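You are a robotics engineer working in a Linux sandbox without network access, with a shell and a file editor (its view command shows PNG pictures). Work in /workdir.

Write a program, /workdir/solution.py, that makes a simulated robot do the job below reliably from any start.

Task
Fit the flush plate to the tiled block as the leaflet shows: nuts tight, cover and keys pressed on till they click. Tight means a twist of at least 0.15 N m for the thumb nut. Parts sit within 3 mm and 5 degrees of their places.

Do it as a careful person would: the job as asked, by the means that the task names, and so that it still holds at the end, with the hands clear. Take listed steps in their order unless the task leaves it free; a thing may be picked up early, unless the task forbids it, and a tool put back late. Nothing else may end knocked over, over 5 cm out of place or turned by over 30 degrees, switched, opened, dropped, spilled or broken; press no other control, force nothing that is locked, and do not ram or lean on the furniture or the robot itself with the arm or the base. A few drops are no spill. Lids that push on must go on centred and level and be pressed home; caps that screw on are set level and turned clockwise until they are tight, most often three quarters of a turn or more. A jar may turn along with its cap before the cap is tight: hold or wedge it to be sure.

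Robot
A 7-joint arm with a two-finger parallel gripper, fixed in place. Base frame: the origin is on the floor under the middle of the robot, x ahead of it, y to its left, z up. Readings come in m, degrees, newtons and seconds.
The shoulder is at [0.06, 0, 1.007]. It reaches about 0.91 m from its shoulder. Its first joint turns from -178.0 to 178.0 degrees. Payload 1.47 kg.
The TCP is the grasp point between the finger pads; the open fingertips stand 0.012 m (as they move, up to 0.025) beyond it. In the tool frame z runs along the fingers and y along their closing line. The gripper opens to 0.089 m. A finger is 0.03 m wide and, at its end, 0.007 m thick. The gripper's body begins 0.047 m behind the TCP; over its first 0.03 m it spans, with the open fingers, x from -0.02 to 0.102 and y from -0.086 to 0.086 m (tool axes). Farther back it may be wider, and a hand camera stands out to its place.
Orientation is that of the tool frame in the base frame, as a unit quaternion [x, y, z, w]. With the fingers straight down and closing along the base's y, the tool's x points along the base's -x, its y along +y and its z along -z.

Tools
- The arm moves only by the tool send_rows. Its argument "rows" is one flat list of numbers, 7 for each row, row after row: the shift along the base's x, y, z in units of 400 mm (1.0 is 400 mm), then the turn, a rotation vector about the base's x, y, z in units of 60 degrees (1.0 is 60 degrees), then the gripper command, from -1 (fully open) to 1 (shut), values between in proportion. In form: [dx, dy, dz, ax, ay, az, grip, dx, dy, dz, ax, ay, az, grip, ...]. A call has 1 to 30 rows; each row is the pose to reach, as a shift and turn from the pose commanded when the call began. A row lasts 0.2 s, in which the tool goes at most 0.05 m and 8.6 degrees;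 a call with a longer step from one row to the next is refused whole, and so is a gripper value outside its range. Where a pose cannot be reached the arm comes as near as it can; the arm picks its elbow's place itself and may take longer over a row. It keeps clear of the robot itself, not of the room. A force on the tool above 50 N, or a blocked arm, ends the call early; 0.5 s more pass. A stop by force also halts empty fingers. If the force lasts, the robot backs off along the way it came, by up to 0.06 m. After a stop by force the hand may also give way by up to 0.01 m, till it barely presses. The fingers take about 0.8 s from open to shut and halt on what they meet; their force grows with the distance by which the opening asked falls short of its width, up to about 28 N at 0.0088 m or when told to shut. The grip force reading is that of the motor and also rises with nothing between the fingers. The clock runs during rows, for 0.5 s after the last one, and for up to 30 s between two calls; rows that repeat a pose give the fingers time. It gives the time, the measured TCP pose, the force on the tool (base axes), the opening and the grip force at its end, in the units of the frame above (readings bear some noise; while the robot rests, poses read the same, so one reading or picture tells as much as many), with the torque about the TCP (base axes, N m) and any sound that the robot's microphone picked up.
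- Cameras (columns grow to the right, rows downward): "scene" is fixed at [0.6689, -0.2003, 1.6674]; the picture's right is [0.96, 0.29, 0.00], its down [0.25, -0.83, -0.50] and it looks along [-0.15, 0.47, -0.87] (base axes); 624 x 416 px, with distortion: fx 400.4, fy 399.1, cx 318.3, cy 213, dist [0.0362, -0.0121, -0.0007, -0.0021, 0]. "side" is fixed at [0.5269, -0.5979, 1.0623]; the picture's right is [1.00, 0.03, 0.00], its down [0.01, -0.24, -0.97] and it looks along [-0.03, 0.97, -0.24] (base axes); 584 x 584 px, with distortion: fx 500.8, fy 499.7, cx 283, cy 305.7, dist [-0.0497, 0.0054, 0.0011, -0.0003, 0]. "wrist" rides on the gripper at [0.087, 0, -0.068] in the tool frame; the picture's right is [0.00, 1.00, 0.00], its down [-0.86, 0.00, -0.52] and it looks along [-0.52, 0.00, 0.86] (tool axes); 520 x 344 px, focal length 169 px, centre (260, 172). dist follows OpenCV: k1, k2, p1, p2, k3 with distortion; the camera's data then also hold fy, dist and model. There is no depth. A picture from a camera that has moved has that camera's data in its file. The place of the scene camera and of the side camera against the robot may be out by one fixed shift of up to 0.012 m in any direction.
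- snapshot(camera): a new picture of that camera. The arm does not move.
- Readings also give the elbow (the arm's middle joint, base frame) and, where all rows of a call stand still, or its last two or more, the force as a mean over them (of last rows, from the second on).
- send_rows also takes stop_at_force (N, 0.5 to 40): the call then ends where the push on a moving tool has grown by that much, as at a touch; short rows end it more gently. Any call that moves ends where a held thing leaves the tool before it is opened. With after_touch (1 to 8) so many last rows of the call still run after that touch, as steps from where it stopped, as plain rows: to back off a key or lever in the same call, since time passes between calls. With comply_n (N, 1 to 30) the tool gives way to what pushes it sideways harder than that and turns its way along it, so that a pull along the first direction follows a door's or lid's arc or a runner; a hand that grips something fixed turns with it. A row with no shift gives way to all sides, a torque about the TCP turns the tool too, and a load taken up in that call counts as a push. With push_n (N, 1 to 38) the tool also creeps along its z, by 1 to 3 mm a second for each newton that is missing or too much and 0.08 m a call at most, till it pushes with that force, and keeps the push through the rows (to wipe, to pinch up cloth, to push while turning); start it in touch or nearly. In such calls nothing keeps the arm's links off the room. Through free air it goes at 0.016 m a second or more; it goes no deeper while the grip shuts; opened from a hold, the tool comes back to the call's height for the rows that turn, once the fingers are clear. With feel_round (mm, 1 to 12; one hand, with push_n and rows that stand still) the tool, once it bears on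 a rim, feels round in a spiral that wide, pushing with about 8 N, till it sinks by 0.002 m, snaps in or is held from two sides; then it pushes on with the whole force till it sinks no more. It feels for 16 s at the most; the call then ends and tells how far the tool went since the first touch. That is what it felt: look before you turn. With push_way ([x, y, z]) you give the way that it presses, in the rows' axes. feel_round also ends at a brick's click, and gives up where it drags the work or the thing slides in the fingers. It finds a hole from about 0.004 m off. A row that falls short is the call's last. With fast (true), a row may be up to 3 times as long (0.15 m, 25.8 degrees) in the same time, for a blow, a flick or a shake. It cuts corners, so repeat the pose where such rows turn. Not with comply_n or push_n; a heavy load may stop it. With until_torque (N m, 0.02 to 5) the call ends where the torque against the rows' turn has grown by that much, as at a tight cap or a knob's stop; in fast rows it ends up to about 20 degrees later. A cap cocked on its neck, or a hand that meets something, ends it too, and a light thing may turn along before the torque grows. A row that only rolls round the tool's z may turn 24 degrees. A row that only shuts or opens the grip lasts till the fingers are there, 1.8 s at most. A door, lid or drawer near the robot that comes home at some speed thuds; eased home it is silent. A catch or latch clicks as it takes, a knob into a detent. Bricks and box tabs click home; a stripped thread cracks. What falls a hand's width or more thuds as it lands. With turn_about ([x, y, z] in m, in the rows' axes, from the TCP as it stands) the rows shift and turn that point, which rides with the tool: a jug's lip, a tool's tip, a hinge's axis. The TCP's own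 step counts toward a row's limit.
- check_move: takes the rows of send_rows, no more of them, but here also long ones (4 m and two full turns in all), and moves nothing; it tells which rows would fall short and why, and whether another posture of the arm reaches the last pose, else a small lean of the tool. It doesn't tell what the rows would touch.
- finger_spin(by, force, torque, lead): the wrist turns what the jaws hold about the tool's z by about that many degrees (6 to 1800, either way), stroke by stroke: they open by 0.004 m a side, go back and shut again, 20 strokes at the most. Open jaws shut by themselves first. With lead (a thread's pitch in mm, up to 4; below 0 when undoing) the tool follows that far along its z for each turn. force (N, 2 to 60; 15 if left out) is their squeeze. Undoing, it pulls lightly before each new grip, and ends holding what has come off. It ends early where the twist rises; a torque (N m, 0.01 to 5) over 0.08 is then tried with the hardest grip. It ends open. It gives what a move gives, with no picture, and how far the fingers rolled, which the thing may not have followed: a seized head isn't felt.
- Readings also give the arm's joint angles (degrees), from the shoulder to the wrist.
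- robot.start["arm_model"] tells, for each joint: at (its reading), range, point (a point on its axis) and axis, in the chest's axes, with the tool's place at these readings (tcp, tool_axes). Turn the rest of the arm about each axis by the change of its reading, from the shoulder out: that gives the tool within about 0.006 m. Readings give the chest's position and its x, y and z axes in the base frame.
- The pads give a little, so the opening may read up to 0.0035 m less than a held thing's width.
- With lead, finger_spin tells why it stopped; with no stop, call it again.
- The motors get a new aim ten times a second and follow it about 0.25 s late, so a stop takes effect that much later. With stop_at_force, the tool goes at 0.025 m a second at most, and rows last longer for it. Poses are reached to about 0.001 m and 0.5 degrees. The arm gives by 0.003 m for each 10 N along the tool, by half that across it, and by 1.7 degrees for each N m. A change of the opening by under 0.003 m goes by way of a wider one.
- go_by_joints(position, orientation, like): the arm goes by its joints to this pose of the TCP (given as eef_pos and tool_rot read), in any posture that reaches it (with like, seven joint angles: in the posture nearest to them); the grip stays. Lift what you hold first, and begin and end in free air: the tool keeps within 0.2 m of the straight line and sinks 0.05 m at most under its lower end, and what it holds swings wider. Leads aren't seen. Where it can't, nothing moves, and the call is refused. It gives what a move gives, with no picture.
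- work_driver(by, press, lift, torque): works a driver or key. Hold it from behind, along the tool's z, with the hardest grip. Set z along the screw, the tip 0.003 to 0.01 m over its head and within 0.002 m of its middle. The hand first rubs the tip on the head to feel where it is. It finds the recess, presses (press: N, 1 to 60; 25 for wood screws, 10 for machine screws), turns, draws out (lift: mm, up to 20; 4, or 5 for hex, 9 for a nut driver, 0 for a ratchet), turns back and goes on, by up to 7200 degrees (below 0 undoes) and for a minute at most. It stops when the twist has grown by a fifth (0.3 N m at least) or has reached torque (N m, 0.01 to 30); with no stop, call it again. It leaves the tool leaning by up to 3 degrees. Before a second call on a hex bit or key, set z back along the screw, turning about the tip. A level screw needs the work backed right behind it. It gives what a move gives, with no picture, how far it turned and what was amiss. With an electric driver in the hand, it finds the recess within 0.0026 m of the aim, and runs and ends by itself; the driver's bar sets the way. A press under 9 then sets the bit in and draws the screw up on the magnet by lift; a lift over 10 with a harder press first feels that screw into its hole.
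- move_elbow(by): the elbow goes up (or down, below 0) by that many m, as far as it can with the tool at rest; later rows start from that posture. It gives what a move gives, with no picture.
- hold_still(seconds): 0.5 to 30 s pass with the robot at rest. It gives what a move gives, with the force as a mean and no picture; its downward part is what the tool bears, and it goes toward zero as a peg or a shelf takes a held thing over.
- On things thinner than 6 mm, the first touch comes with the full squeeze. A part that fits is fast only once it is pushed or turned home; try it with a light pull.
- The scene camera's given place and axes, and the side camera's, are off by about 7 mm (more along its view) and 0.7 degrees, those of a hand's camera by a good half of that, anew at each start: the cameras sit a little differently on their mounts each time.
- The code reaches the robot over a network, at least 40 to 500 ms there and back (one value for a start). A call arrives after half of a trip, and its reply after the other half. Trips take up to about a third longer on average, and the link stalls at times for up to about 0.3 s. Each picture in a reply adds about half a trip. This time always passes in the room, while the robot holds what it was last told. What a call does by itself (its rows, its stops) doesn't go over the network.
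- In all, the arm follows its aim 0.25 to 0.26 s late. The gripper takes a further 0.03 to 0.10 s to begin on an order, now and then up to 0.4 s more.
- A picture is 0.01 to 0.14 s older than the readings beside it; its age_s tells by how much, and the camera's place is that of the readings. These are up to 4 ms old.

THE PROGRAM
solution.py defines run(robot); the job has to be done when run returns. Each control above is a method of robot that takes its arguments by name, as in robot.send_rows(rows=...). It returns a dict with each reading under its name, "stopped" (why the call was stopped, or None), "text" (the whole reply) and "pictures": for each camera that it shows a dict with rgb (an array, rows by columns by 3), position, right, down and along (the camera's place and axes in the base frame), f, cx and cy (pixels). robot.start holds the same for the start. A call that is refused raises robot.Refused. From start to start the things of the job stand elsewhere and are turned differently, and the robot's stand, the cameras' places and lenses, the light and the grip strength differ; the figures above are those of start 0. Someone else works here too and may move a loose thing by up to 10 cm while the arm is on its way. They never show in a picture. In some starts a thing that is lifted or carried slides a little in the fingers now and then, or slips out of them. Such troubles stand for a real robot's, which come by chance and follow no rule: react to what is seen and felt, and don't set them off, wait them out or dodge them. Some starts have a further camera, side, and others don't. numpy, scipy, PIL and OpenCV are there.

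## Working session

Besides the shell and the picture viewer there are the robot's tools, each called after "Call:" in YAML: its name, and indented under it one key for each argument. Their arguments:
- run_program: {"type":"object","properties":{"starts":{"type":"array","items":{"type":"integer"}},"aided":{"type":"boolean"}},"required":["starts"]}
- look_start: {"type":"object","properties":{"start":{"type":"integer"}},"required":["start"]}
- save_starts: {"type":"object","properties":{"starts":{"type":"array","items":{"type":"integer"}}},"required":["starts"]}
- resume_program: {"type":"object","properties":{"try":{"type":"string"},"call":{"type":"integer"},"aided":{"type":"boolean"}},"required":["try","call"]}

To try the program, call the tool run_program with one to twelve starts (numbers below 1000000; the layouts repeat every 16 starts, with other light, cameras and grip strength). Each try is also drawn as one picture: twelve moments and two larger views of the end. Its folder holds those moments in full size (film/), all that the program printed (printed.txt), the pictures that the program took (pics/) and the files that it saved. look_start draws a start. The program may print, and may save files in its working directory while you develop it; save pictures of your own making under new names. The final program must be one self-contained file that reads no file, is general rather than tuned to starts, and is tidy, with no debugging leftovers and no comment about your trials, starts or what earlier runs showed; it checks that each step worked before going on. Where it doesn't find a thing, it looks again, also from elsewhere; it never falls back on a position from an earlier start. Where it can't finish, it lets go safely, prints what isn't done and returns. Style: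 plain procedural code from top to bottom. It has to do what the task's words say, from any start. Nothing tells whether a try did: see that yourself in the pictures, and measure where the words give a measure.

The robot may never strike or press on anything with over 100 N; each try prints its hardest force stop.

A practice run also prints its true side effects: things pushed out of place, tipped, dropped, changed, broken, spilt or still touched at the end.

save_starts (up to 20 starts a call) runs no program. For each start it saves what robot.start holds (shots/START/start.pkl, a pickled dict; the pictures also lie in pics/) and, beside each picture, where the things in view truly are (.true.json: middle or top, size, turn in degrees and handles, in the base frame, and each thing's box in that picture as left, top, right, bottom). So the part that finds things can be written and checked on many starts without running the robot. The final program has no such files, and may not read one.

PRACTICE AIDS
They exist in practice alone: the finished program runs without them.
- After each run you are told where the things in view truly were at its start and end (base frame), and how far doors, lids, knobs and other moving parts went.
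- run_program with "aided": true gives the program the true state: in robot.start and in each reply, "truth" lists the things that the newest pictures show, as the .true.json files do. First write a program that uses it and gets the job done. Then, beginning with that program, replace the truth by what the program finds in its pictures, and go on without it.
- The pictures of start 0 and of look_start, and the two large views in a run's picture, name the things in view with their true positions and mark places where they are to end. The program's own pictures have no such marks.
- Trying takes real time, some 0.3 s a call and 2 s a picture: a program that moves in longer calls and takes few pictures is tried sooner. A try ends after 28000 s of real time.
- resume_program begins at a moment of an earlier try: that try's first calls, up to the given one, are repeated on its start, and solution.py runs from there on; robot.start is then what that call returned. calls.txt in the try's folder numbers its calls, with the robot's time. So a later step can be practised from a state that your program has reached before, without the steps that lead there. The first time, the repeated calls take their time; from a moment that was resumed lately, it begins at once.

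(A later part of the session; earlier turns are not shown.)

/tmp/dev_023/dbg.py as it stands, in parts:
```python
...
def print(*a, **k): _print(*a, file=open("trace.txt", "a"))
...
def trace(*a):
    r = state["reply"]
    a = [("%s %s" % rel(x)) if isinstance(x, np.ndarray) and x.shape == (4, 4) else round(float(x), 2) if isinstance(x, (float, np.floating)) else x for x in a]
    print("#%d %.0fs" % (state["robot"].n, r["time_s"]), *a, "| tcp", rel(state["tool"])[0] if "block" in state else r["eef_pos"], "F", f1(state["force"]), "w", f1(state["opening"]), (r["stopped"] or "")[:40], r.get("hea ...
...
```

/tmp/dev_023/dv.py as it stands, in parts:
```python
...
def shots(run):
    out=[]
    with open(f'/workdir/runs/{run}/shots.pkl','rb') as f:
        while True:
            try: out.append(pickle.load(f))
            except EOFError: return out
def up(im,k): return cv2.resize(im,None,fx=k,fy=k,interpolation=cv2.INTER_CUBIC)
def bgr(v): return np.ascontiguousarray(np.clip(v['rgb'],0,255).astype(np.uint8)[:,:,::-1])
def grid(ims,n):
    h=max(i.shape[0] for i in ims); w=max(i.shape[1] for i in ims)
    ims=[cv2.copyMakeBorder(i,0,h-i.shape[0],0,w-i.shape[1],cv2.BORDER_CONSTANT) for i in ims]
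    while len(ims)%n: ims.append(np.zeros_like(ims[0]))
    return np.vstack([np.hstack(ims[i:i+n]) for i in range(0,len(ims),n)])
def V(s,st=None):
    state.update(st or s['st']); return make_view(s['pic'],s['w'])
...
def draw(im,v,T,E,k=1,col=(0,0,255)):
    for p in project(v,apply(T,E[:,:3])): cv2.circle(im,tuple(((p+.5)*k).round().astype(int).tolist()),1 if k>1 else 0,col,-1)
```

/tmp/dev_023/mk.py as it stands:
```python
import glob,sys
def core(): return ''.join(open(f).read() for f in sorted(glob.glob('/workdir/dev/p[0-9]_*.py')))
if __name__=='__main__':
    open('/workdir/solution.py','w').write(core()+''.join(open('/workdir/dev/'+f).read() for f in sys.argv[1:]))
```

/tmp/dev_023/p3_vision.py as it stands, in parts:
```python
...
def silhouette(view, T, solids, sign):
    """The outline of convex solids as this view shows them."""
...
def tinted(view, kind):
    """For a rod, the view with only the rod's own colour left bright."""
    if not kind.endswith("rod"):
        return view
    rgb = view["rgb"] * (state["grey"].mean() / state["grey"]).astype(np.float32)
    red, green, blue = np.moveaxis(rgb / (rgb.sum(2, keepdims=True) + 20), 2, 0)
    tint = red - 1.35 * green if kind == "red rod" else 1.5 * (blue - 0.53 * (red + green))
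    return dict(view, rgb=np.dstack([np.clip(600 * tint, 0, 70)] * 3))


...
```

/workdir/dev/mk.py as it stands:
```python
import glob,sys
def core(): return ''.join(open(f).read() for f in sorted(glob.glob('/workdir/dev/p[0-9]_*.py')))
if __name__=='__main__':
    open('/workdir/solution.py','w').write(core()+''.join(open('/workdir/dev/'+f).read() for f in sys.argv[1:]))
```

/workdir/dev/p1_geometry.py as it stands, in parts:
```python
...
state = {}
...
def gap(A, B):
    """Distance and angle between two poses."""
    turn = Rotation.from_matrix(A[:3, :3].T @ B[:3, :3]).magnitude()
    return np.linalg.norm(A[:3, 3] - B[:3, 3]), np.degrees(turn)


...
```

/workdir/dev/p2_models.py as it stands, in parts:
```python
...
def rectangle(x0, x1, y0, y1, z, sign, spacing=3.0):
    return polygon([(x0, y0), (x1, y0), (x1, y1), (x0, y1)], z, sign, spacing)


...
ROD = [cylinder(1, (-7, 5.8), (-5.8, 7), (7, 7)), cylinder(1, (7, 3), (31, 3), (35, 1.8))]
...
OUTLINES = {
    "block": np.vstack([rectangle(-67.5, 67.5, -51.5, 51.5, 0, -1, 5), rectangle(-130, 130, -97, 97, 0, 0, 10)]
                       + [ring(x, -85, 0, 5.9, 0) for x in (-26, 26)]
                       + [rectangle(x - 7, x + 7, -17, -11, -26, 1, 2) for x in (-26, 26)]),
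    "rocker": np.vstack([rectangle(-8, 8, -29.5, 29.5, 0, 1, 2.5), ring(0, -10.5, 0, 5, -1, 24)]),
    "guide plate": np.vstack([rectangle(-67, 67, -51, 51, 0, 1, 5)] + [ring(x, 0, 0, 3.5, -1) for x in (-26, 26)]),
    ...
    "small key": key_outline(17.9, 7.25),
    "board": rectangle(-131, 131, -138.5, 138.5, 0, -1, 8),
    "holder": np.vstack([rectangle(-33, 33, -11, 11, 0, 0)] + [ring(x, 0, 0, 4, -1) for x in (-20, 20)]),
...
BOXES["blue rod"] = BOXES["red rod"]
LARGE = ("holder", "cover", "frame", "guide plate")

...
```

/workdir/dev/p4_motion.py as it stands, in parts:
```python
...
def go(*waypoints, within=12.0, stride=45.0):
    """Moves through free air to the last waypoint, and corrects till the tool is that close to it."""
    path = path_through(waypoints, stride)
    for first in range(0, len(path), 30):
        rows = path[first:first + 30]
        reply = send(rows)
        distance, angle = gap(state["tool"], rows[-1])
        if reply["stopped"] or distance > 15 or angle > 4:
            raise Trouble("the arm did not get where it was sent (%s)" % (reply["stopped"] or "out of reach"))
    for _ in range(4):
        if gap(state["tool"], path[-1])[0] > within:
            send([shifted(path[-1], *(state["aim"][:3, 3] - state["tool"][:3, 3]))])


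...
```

View /tmp/a.png

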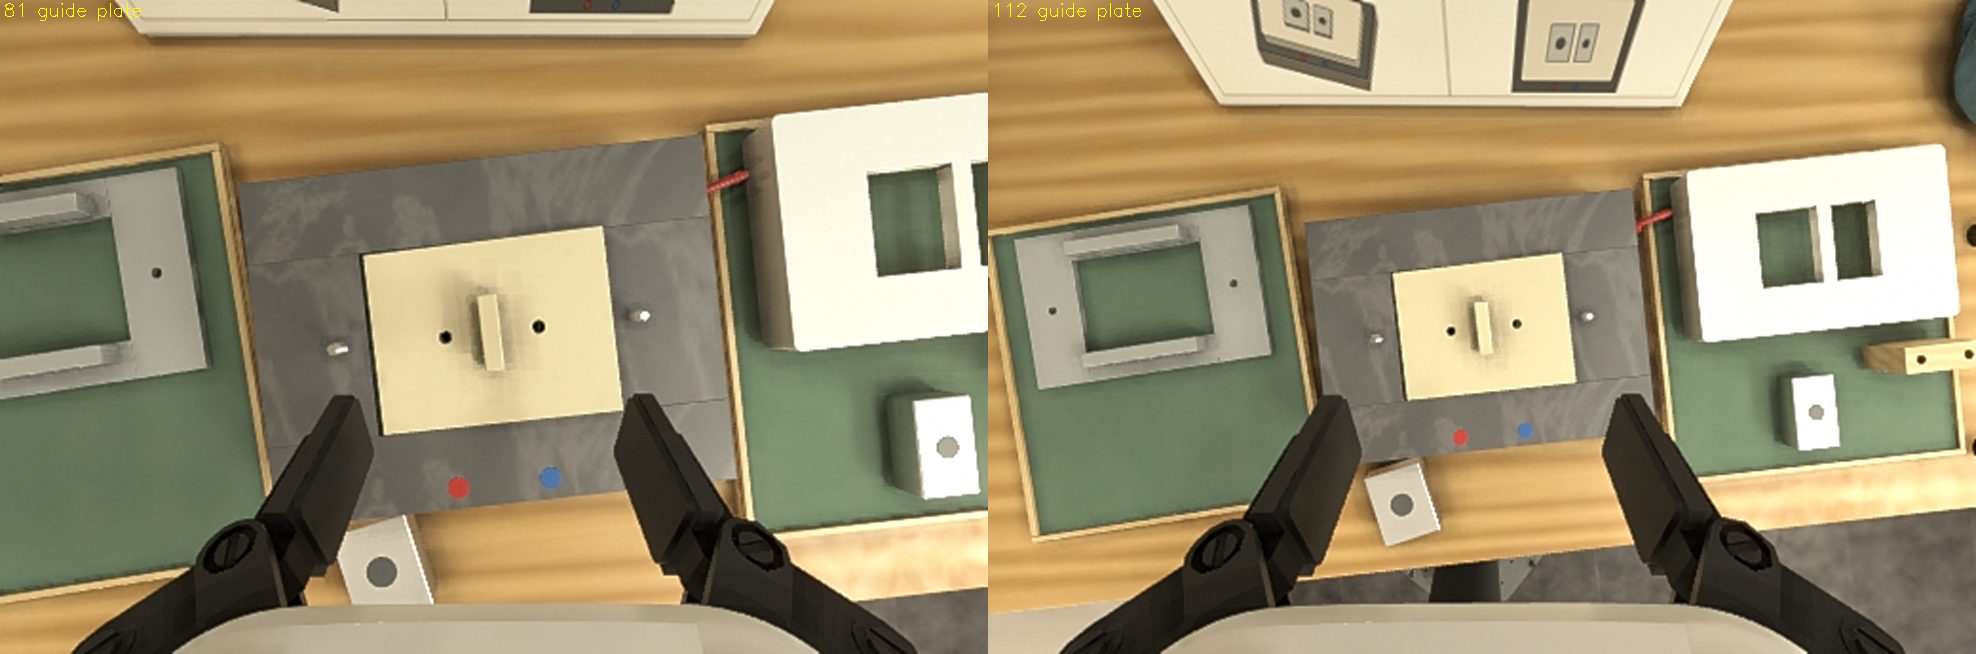

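```bash
cd /workdir/runs; for r in 35 46 47; do echo == $r; grep -B1 -A3 "TROUBLE" 024_start$r/trace.txt | sed 's/ | tcp/ |/; s/\.0\([],]\)/\1/g; s/, /,/g; s/the arm did not get where it was sent//; s/the commanded pose is now the measured one//; s/ F \[.*//' | cut -c1-150; done
```

```text
== 35
#85 140s hold q 1.0 shift [0.4,-0.1,-0.4] turn [0,0,0.1] TRUE [0.5,-0.2,-0.8] tilt 0 | [-368.1,-101.6,-10.4]
#87 143s TROUBLE  (stopped in row 7: the held thing left the tool; ) | [-240.9,-67.1,59.2]
   truth guide plate [-368.3,-100.5,-32.2] yaw -2.0 tilt 0 z [-40,-24]
#91 148s locate guide plate [-366.7,-102,-35.6] [178,0,0] 1 0.07 | [-227.3,-102.6,76.4]
#93 150s locate guide plate [-366.2,-101.7,-35.7] [178,-0,0] 2 1.0 | [-341.9,-129.4,76.2]
--
#155 242s down [443.2,-157.2,-16.6] [-85.3,-18,180] | [443.6,-156.9,-8.6]
#155 242s TROUBLE the fingers met something beside the red rod | [443.6,-156.9,-8.6]
   truth push rod [535.4,-170.9,-39.2] yaw 155.0 tilt 91 z [-49,-29]
   truth push rod [491.5,-87.4,-39.2] yaw -166.0 tilt 91 z [-47,-31]
#162 252s locate red rod [529.2,-183.9,-39] [-24.9,0,0] 1 0.53 | [414.6,-173.3,76.7]
--
#241 414s hold q 0.88 shift [-0.3,0.1,-4.9] turn [0,0.1,-0] TRUE [7.2,-0.6,8.5] tilt 34 | [48.8,-3.7,47.2]
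#241 414s TROUBLE the blue rod has moved too far in the fingers | [48.8,-3.7,47.2]
   truth push rod [-27.5,0,-7.2] yaw -44.0 tilt 0 z [-28,14]
   truth push rod [15.6,0.7,31.8] yaw -89.0 tilt 34 z [10,53]
#246 424s set down [-218,-125.4,-17.1] [-156.5,-0.1,0] | [-220.3,-120,6]
== 46
#150 226s hold q 0.79 shift [-0.9,0.1,0.3] turn [-0,0.3,-0] TRUE [-1.4,-0.3,0.4] tilt 90 | [-213.4,35.5,-10.1]
#152 229s TROUBLE  (stopped in row 6: the held thing left the tool; ) | [-66.4,4.6,77.7]
   truth push rod [-235.1,34.4,-32.8] yaw 92.1 tilt 90 z [-42,-24]
   truth push rod [315.2,-62.3,-32.8] yaw -118.9 tilt 91 z [-41,-25]
#156 234s block again [0.7,-0,0] [-0.1,0,0] 0.99 | [-16.5,-34.5,151.8]
--
#164 242s refit red rod [-237.1,33.6,-31.4] [94.2,0,-1.1] 0.54 0.13 | [-231.6,34.4,20.2]
#164 242s TROUBLE the red rod is not where it was | [-231.6,34.4,20.2]
   truth push rod [-296.1,43.2,-32.8] yaw 87.1 tilt 90 z [-42,-24]
   truth push rod [315.1,-62.3,-32.8] yaw -118.9 tilt 91 z [-41,-25]
#169 250s locate red rod [-293.8,51.2,-33.6] [85.6,0,0] 1 0.0 | [-233.7,-4.3,76.2]
--
#187 272s hold q 0.58 shift [-0.3,0.3,-5.4] turn [-0,-0.1,-0.2] TRUE [-0.3,-0.3,0.9] tilt 1 | [-48,1.6,48.4]
#187 272s TROUBLE the red rod has moved too far in the fingers | [-48,1.6,48.4]
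   truth push rod [-25,0.9,28.2] yaw 55.1 tilt 1 z [7,49]
   truth push rod [315.1,-62.3,-32.8] yaw -118.9 tilt 91 z [-41,-25]
#192 281s set down [-293.3,50.5,-32.5] [85.7,-0,-0.3] | [-287.9,50.1,-10]
--
#257 375s hold q 0.38 shift [-1,-0.1,3.6] turn [0,0.2,0] TRUE [-0.3,-0.6,-0.3] tilt 0 | [43.4,-12,49.1]
#257 375s TROUBLE the blue rod has moved too far in the fingers | [43.4,-12,49.1]
   truth push rod [-25,-0.1,-6.8] yaw 44.1 tilt 0 z [-28,14]
   truth push rod [25,-0,29.2] yaw -112.9 tilt 0 z [8,50]
#262 384s set down [-219.7,34.4,-32.7] [-177.4,-0,0.3] | [-219.9,40.3,-10.3]
== 47
#108 158s hold q 0.99 shift [0.2,0,-0.2] turn [0,0,0] TRUE [-0.1,-0,-0.5] tilt 0 | [-315.4,-27,-10.6]
#110 161s TROUBLE  (stopped in row 3: the held thing left the tool; ) | [-315.9,-25.5,38]
   truth mounting frame [-318.6,21.9,-31.9] yaw 4.1 tilt 0 z [-40,-25]
#114 166s locate frame [-318.1,20.8,-36.4] [-176,0,0] 1 0.24 | [-301.6,-12.4,75.9]
#116 170s refit frame [-318.5,21,-36.1] [-176.1,0.1,-0.1] 0.93 0.96 | [-314.8,-27.7,17.6]
--
#156 241s refit red rod [-224.9,-55.7,-33.4] [110.1,-0,-0.5] 0.62 0.0 | [-219.4,-54.2,18.1]
#156 241s TROUBLE the red rod is not where it was | [-219.4,-54.2,18.1]
   truth push rod [-244.4,18.5,-32.9] yaw -110.9 tilt 91 z [-43,-23]
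   truth push rod [204.3,-212.5,-38.9] yaw -57.9 tilt 91 z [-46,-32]
#161 248s block again [-0.1,-0.2,-0] [-0.1,0,0] 0.99 | [-5.3,-38.2,150.7]
```

```bash
cd /workdir/runs; python3 - <<'EOF'
import glob,re,numpy as np,collections
D=collections.defaultdict(list)
for f in sorted(glob.glob('024_*/trace.txt')):
    kind=None
    for l in open(f):
        m=re.search(r'locate (\D+?) (\[|None)',l)
        if m: kind=m.group(1)
        m=re.search(r'refit \D+? \[.*?\] \[.*?\] ([\d.]+) ([\d.]+)',l)
        if m: D[kind,'refit'].append(min(float(m.group(1)),float(m.group(2))))
        m=re.search(r'hold q ([\d.]+)',l)
        if m: D[kind,'hold'].append(float(m.group(1)))
        m=re.search(r'measured \D+? \[.*?\] \[.*?\] ([\d.]+) off (\[.*?\]) ([\d.]+) ([\d.]+)',l)
        if m: D[kind,'meas'].append(float(m.group(1))); D[kind,'-off'].append(-np.linalg.norm(eval(m.group(2)))); D[kind,'-ang'].append(-max(float(m.group(3)),float(m.group(4))))
        if ' felt ' in l: D[kind,'felt'].append(1)
        if ' lowered ' in l: D[kind,'low'].append(1)
        m=re.search(r'pressed (\d+)',l)
        if m: D[kind,'-press'].append(-int(m.group(1)))
for k in dict.fromkeys(k for k,_ in D):
    print(k,*['%s n%d %s;'%(w,len(v),np.sort(v)[:3].round(2).tolist() if w not in('felt','low') else '') for (kk,w),v in D.items() if kk==k])
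EOF
grep -h HEARD 024_*/trace.txt | awk '{print $4,$5,$6}' | sort | uniq -c
```

```text
rocker refit n26 [0.09, 0.77, 0.9]; hold n49 [0.5, 0.7, 0.72]; low n27 ; meas n22 [0.96, 0.96, 0.96]; -off n22 [-1.37, -1.25, -1.17]; -ang n22 [-0.93, -0.75, -0.64];
guide plate refit n12 [0.95, 0.98, 0.99]; hold n27 [0.98, 0.99, 0.99]; low n15 ; meas n10 [0.98, 0.98, 1.0]; -off n10 [-1.54, -1.36, -1.17]; -ang n10 [-0.62, -0.48, -0.48]; felt n2 ;
frame refit n11 [0.9, 0.92, 0.93]; hold n22 [0.63, 0.86, 0.94]; low n11 ; meas n10 [0.72, 0.89, 0.92]; -off n10 [-0.97, -0.93, -0.88]; -ang n10 [-0.33, -0.26, -0.21];
red rod refit n42 [0.0, 0.13, 0.4]; hold n23 [0.41, 0.56, 0.58]; low n10 ; meas n10 [0.88, 0.9, 0.91]; -off n10 [-1.72, -1.71, -1.24]; -ang n10 [-0.24, -0.22, -0.2];
blue rod refit n32 [0.51, 0.51, 0.62]; hold n27 [0.38, 0.46, 0.53]; low n13 ; meas n10 [0.75, 0.8, 0.85]; -off n10 [-1.57, -1.33, -1.28]; -ang n10 [-0.2, -0.18, -0.18]; felt n2 ;
cover refit n10 [0.82, 0.88, 0.9]; hold n20 [0.91, 0.92, 0.92]; low n10 ; meas n10 [0.91, 0.91, 0.91]; -off n10 [-1.19, -1.1, -0.96]; -ang n10 [-0.36, -0.3, -0.2];
large key refit n11 [0.88, 0.91, 0.91]; hold n20 [0.75, 0.75, 0.81]; low n10 ; meas n10 [0.84, 0.84, 0.86]; -off n10 [-1.3, -0.81, -0.77]; -ang n10 [-1.48, -1.46, -1.35]; -press n5 [-6, -6, -6];
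small key refit n12 [0.85, 0.89, 0.91]; hold n20 [0.78, 0.82, 0.82]; low n10 ; -press n7 [-6, -6, -6]; meas n10 [0.85, 0.88, 0.89]; -off n10 [-1.65, -1.3, -1.25]; -ang n10 [-2.52, -2.25, -2.08];
      1 pop  
     31 snap  
```

```bash
cd /workdir/runs; F='s/ | tcp/ |/; s/\.0\([],]\)/\1/g; s/, /,/g'; grep -H -B3 -A6 "pop" 024_*/trace.txt | sed "$F" | cut -c10-200| head -12; grep -H "hold q 0.[3-5]" 024_*/trace.txt | sed "$F" | cut -c10-125; grep survey 024_start35/trace.txt | cut -c1-200; sed -n '/locate red/,$p' 024_start35/trace.txt | head -9 | sed "$F" | cut -c1-200; grep -A1 "^#15[45] " 024_start35/log.txt | cut -c1-330
```

```text
34/trace.txt-#248 381s SLID 0.17 | [27.4,-0.6,61.6] F [0,-0.3,-0.4] w 63.9  
34/trace.txt-   HEARD 251 send_rows snap
34/trace.txt-#251 385s lowered [27.3,0.3,30.3] [-0.2,0.7,0] | [27,0.1,44.6] F [-0.5,-1.1,-0.6] w 63.9 stopped in row 4: the force on the tool  snap
34/trace.txt:   HEARD 252 send_rows pop
34/trace.txt-   HEARD 257 send_rows snap
34/trace.txt-#258 396s pressed 6 | [28.1,0.5,54.4] F [-2,-2.2,5.7] w 0.0  
34/trace.txt-#262 399s measured small key [28.2,-0.5,28.4] [-0.1,-0.1,-0.9] 0.89 off [0.1,-0.4,-1.6] 0.03 0.92 | [46.5,-22.1,83.8] F [0.1,0.2,0.3] w 88.5  
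34/trace.txt-   truth small flush key [28.1,0.1,21.9] yaw -179.9 tilt 0 z [14,30]
34/trace.txt-#264 401s END | [3,-38.5,111.1] F [-0.4,-0.4,-0.1] w 88.5  
34/trace.txt-   truth rocker [25.9,10.7,-18.1] yaw 0.1 tilt 0 z [-26,-10]
36/trace.txt:#169 329s hold q 0.56 shift [-0.3,0.1,0.2] turn [-0,0.2,-0.1] TRUE [-0.4,-0.2,-0.7] tilt 1 | [48.1,-7.2
37/trace.txt:#160 254s hold q 0.56 shift [-0.1,-0.2,0.3] turn [0,-0,0.1] TRUE [0.3,-0.1,-0.2] tilt 1 | [-48.5,-4,50.
37/trace.txt:#188 297s hold q 0.56 shift [0.7,-0,-1.2] turn [-0,-0.1,-0] TRUE [-0.2,-0.6,-0.4] tilt 0 | [49,-3.5,47.
44/trace.txt:#196 308s hold q 0.53 shift [-0.1,0.2,-0.3] turn [-0,0.4,-0.1] TRUE [0.1,-0.1,-0.3] tilt 1 | [49.2,-1.8
46/trace.txt:#54 84s hold q 0.5 shift [-0.1,0,-0.3] turn [0,1.1,-0] TRUE [-0.3,-0.9,0] tilt 0 | [-245.4,-132.6,-11.5
46/trace.txt:#187 272s hold q 0.58 shift [-0.3,0.3,-5.4] turn [-0,-0.1,-0.2] TRUE [-0.3,-0.3,0.9] tilt 1 | [-48,1.6,
46/trace.txt:#211 305s hold q 0.41 shift [-0,-0,0.7] turn [0,-0,0] TRUE [-1.1,-0.4,0.2] tilt 1 | [-47.5,1.6,49.5] F 
46/trace.txt:#257 375s hold q 0.38 shift [-1,-0.1,3.6] turn [0,0.2,0] TRUE [-0.3,-0.6,-0.3] tilt 0 | [43.4,-12,49.1]
46/trace.txt:#283 410s hold q 0.46 shift [0.1,0,0.5] turn [-0,0.1,-0] TRUE [-1.4,-0.3,0.7] tilt 8 | [45.5,-12.2,50.6
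survey: board [-306.3, -22.2, -37.2]; board [294.5, -4.9, -37.0]; holder [379.9, -64.8, -10.1]; rocker [-74.7, -188.0, -30.0]; rocker [-191.6, -130.4, -24.4]; guide plate [-367.2, -101.0, -35.8]; fram
#147 220s locate red rod [442.2,-146.2,-39.1] [4.4,-0,-0.1] 2 0.82 | [417.8,-174.8,78] F [-0.5,-0.5,0.8] w 88.5  
#149 223s refit red rod [442.4,-146.2,-39.5] [5.1,-0,-0.9] 0.82 0.83 | [447.7,-131.7,48.9] F [0.1,-0.6,0.1] w 88.5  
   truth push rod [441.3,-132,-39.2] yaw 5.0 tilt 91 z [-47,-31]
#151 232s refit red rod [442.3,-146.3,-39.5] [4.7,0,-1.3] 0.69 0.4 | [441.6,-156.6,10.9] F [-0.3,1.1,0] w 25.6  
#151 232s plan False 30.66 6 [-90,18,-0] [0,-11,22.9] [-219.5,-125,-33.2] [-156.3,0,0] | [441.6,-156.6,10.9] F [-0.3,1.1,0] w 25.6  
#155 242s down [443.2,-157.2,-16.6] [-85.3,-18,180] | [443.6,-156.9,-8.6] F [-1.1,-0.1,1.2] w 25.6 stopped in row 3: the force on the tool  
#155 242s TROUBLE the fingers met something beside the red rod | [443.6,-156.9,-8.6] F [-1.1,-0.1,1.2] w 25.6 stopped in row 3: the force on the tool  
   truth push rod [535.4,-170.9,-39.2] yaw 155.0 tilt 91 z [-49,-29]
   truth push rod [491.5,-87.4,-39.2] yaw -166.0 tilt 91 z [-47,-31]
#154 send_rows {'rows': 4, 'stop_at_force': 5} [red rod]
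   time_s: 240.3 | eef_pos: [0.6942, -0.0108, 0.7776] | tool_rot: [-0.415, 0.896, -0.067, -0.142] | force: [-0.6, 0.5, 0.6] | torque: [0.01, 0.04, 0.0] | width: 0.0256 | grasp_force: 0.8 | joint angles: [28.0, 66.1, -47.0, 61.1, 28.8, 77.8, 119.8] | elbow: [0.3254, 0.0965, 1.0913] | joints allow a turn about the tool's z of: [60
#155 send_rows {'rows': 3, 'stop_at_force': 4} [red rod]
   time_s: 241.6 | eef_pos: [0.694, -0.0112, 0.7776] | tool_rot: [-0.416, 0.896, -0.066, -0.143] | force: [-1.1, -0.1, 1.2] | torque: [0.03, 0.04, -0.01] | width: 0.0256 | grasp_force: 0.5 | joint angles: [27.9, 66.0, -46.9, 61.2, 28.7, 77.8, 119.8] | elbow: [0.3254, 0.0965, 1.0913] | joints allow a turn about the tool's z of: [
```

```bash
cd /workdir/dev; cat > t22.py <<'EOF'
# t22 run:n ... : crops with the boxes of all things drawn
from dv import *
ims=[]
for a in sys.argv[2:]:
    run,n=a.split(':'); s=min(shots(run),key=lambda s:abs(s['n']-int(n))); v=V(s); k=float(sys.argv[1])
    im=up(bgr(v),k)
    for t in state['things']:
        if t['pose'] is None: continue
        T=v['tool']@state['held'][1] if state['held'] and state['held'][0]['kind']==t['kind'] and gap(state['held'][0]['pose'],t['pose'])[0]<.01 else t['pose']
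        draw(im,v,T,silhouette(v,T,ROD,1) if 'rod' in t['kind'] else OUTLINES[t['kind']],k,(0,255,255))
    cv2.putText(im,'%s %d %s'%(run[-2:],s['n'],s['tag']),(3,16),0,.6,(0,255,255),1); ims.append(im)
cv2.imwrite('/tmp/a.png',grid(ims,min(len(ims),int(2100/ims[0].shape[1]))))
EOF
python3 t22.py 1.9 024_start35:146 024_start35:151 024_start46:187 024_start46:257
```

```text
(no output)
```

View /tmp/a.png

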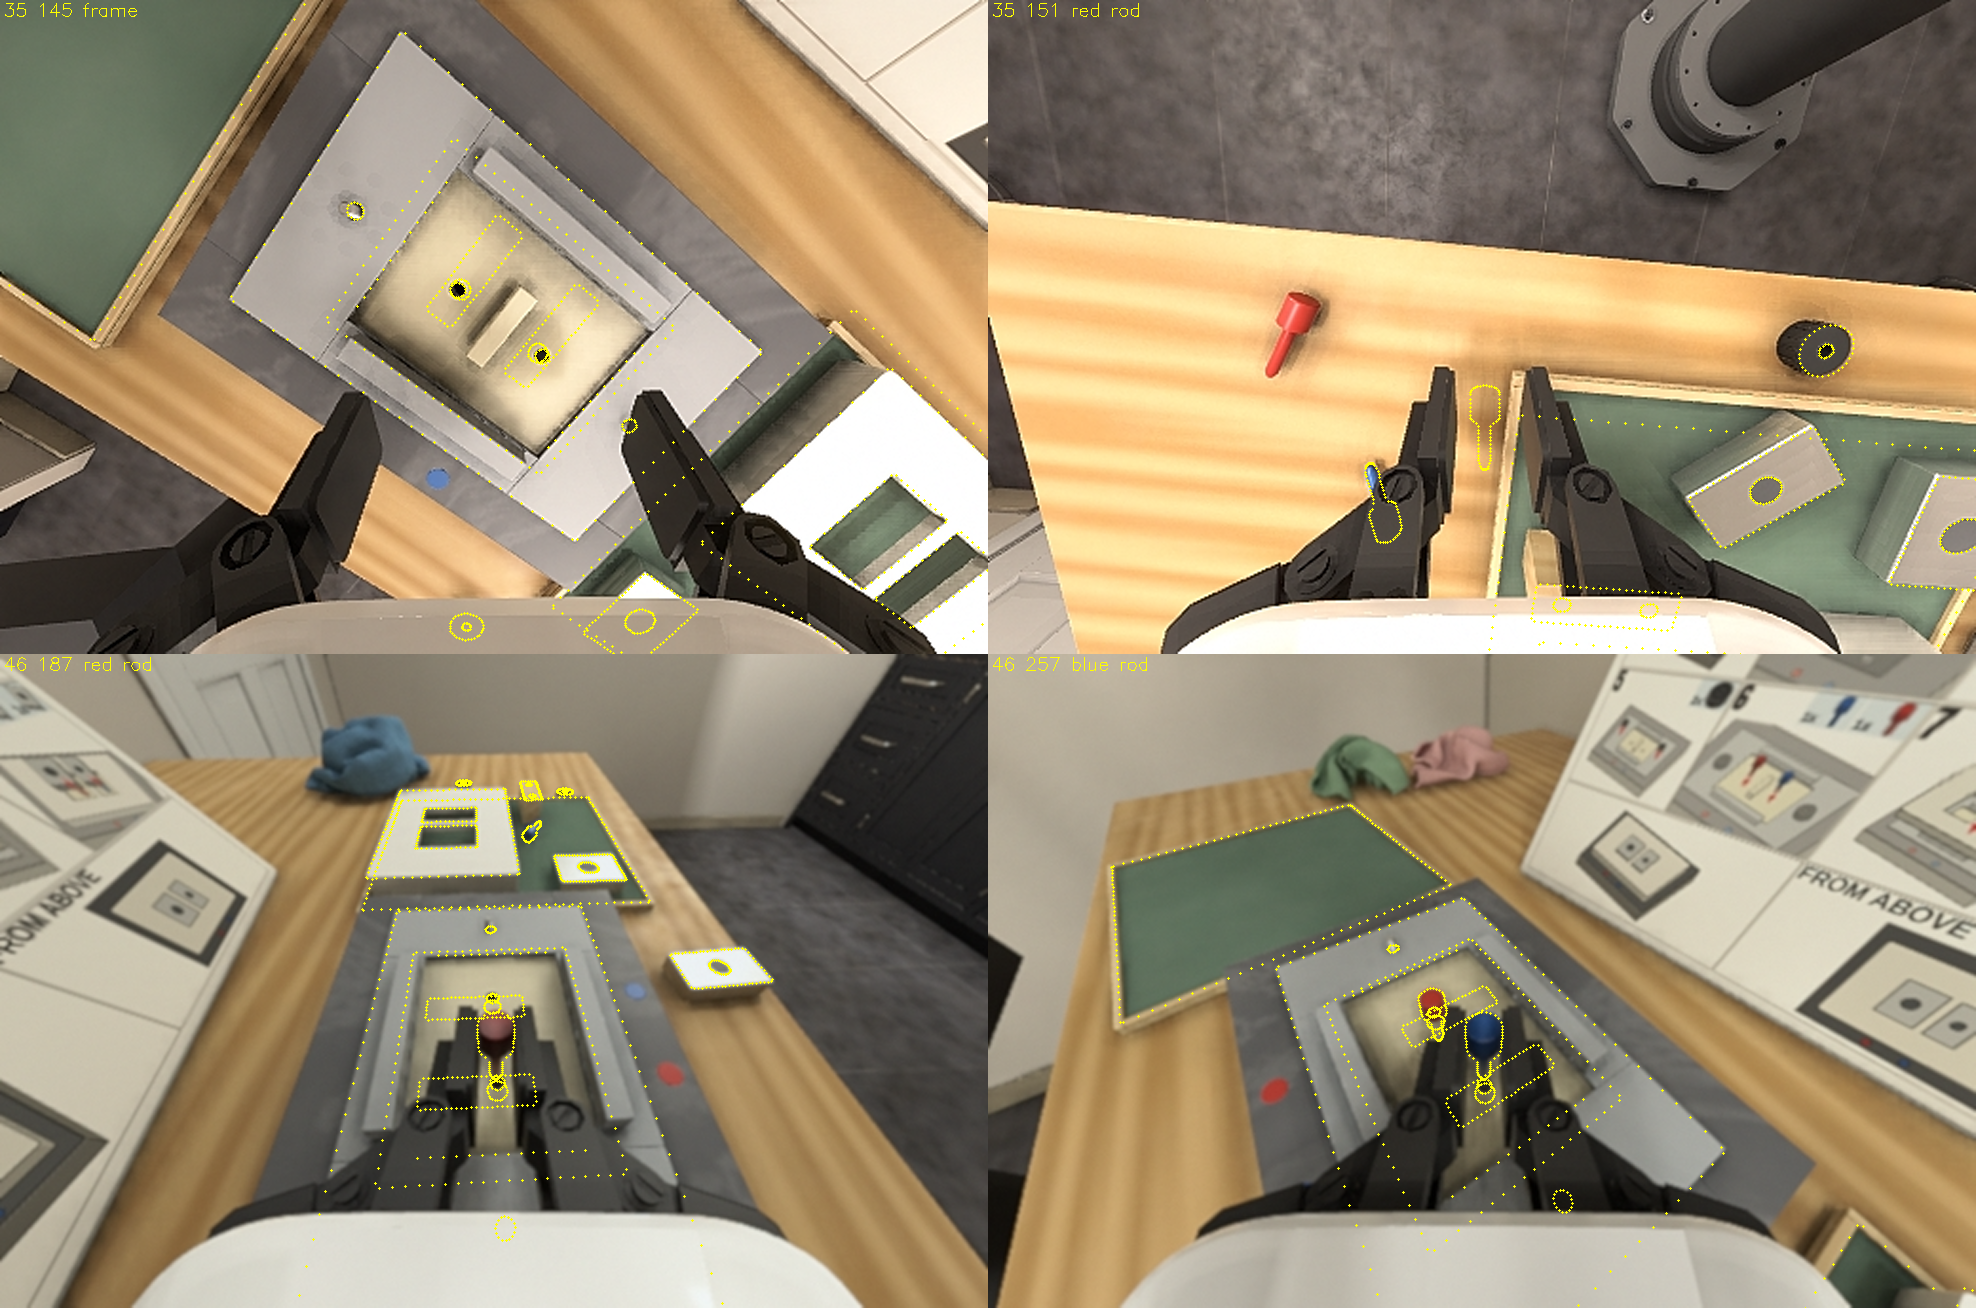

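```bash
cd /workdir/dev; python3 - <<'EOF'
def sub(f,a,b):
    s=open(f).read(); assert s.count(a)==1,(f,a,s.count(a)); open(f,'w').write(s.replace(a,b))
sub('p3_vision.py','''    """For a rod, the view with only the rod's own colour left bright."""
    if not kind.endswith("rod"):
        return view
    rgb = view["rgb"] * (state["grey"].mean() / state["grey"]).astype(np.float32)
    red, green, blue = np.moveaxis(rgb / (rgb.sum(2, keepdims=True) + 20), 2, 0)
    tint = red - 1.35 * green if kind == "red rod" else 1.5 * (blue - 0.53 * (red + green))
    return dict(view, rgb=np.dstack([np.clip(600 * tint, 0, 70)] * 3))
''','''    """For a coloured thing, the view with only that colour left bright."""
    if kind not in TINTS:
        return view
    rgb = view["rgb"] * (state["grey"].mean() / state["grey"]).astype(np.float32)
    tint = rgb @ np.float32(TINTS[kind]) / (rgb.sum(2) + 20)
    return dict(view, rgb=np.dstack([np.clip(tint, 0, 70)] * 3))
''')
sub('p2_models.py','LARGE = (','''# Weights of red, green and blue that bring out a coloured thing.
TINTS = {"red rod": (600, -810, 0), "blue rod": (-477, -477, 900), "board": (-1000, 1000, 0)}
LARGE = (''')
sub('p2_models.py','rectangle(-131, 131, -138.5, 138.5, 0, -1, 8)','rectangle(-131, 131, -138.5, 138.5, 0, 1, 8)')
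EOF
cat > t23.py <<'EOF'
from dv import *
ims=[]
for run in sys.argv[1:]:
    S=[s for s in shots(run) if s['tag'] is None and s['st'].get('calibrated')]
    for s in S[::3]:
        v=V(s); ims+= [bgr(v),np.clip(3*bgr(tinted(v,'board')).astype(int),0,255).astype(np.uint8)]
cv2.imwrite('/tmp/a.png',grid(ims,4))
EOF
python3 t23.py 024_start35 024_start46 024_start41 024_start44
```

```text
(no output)
```

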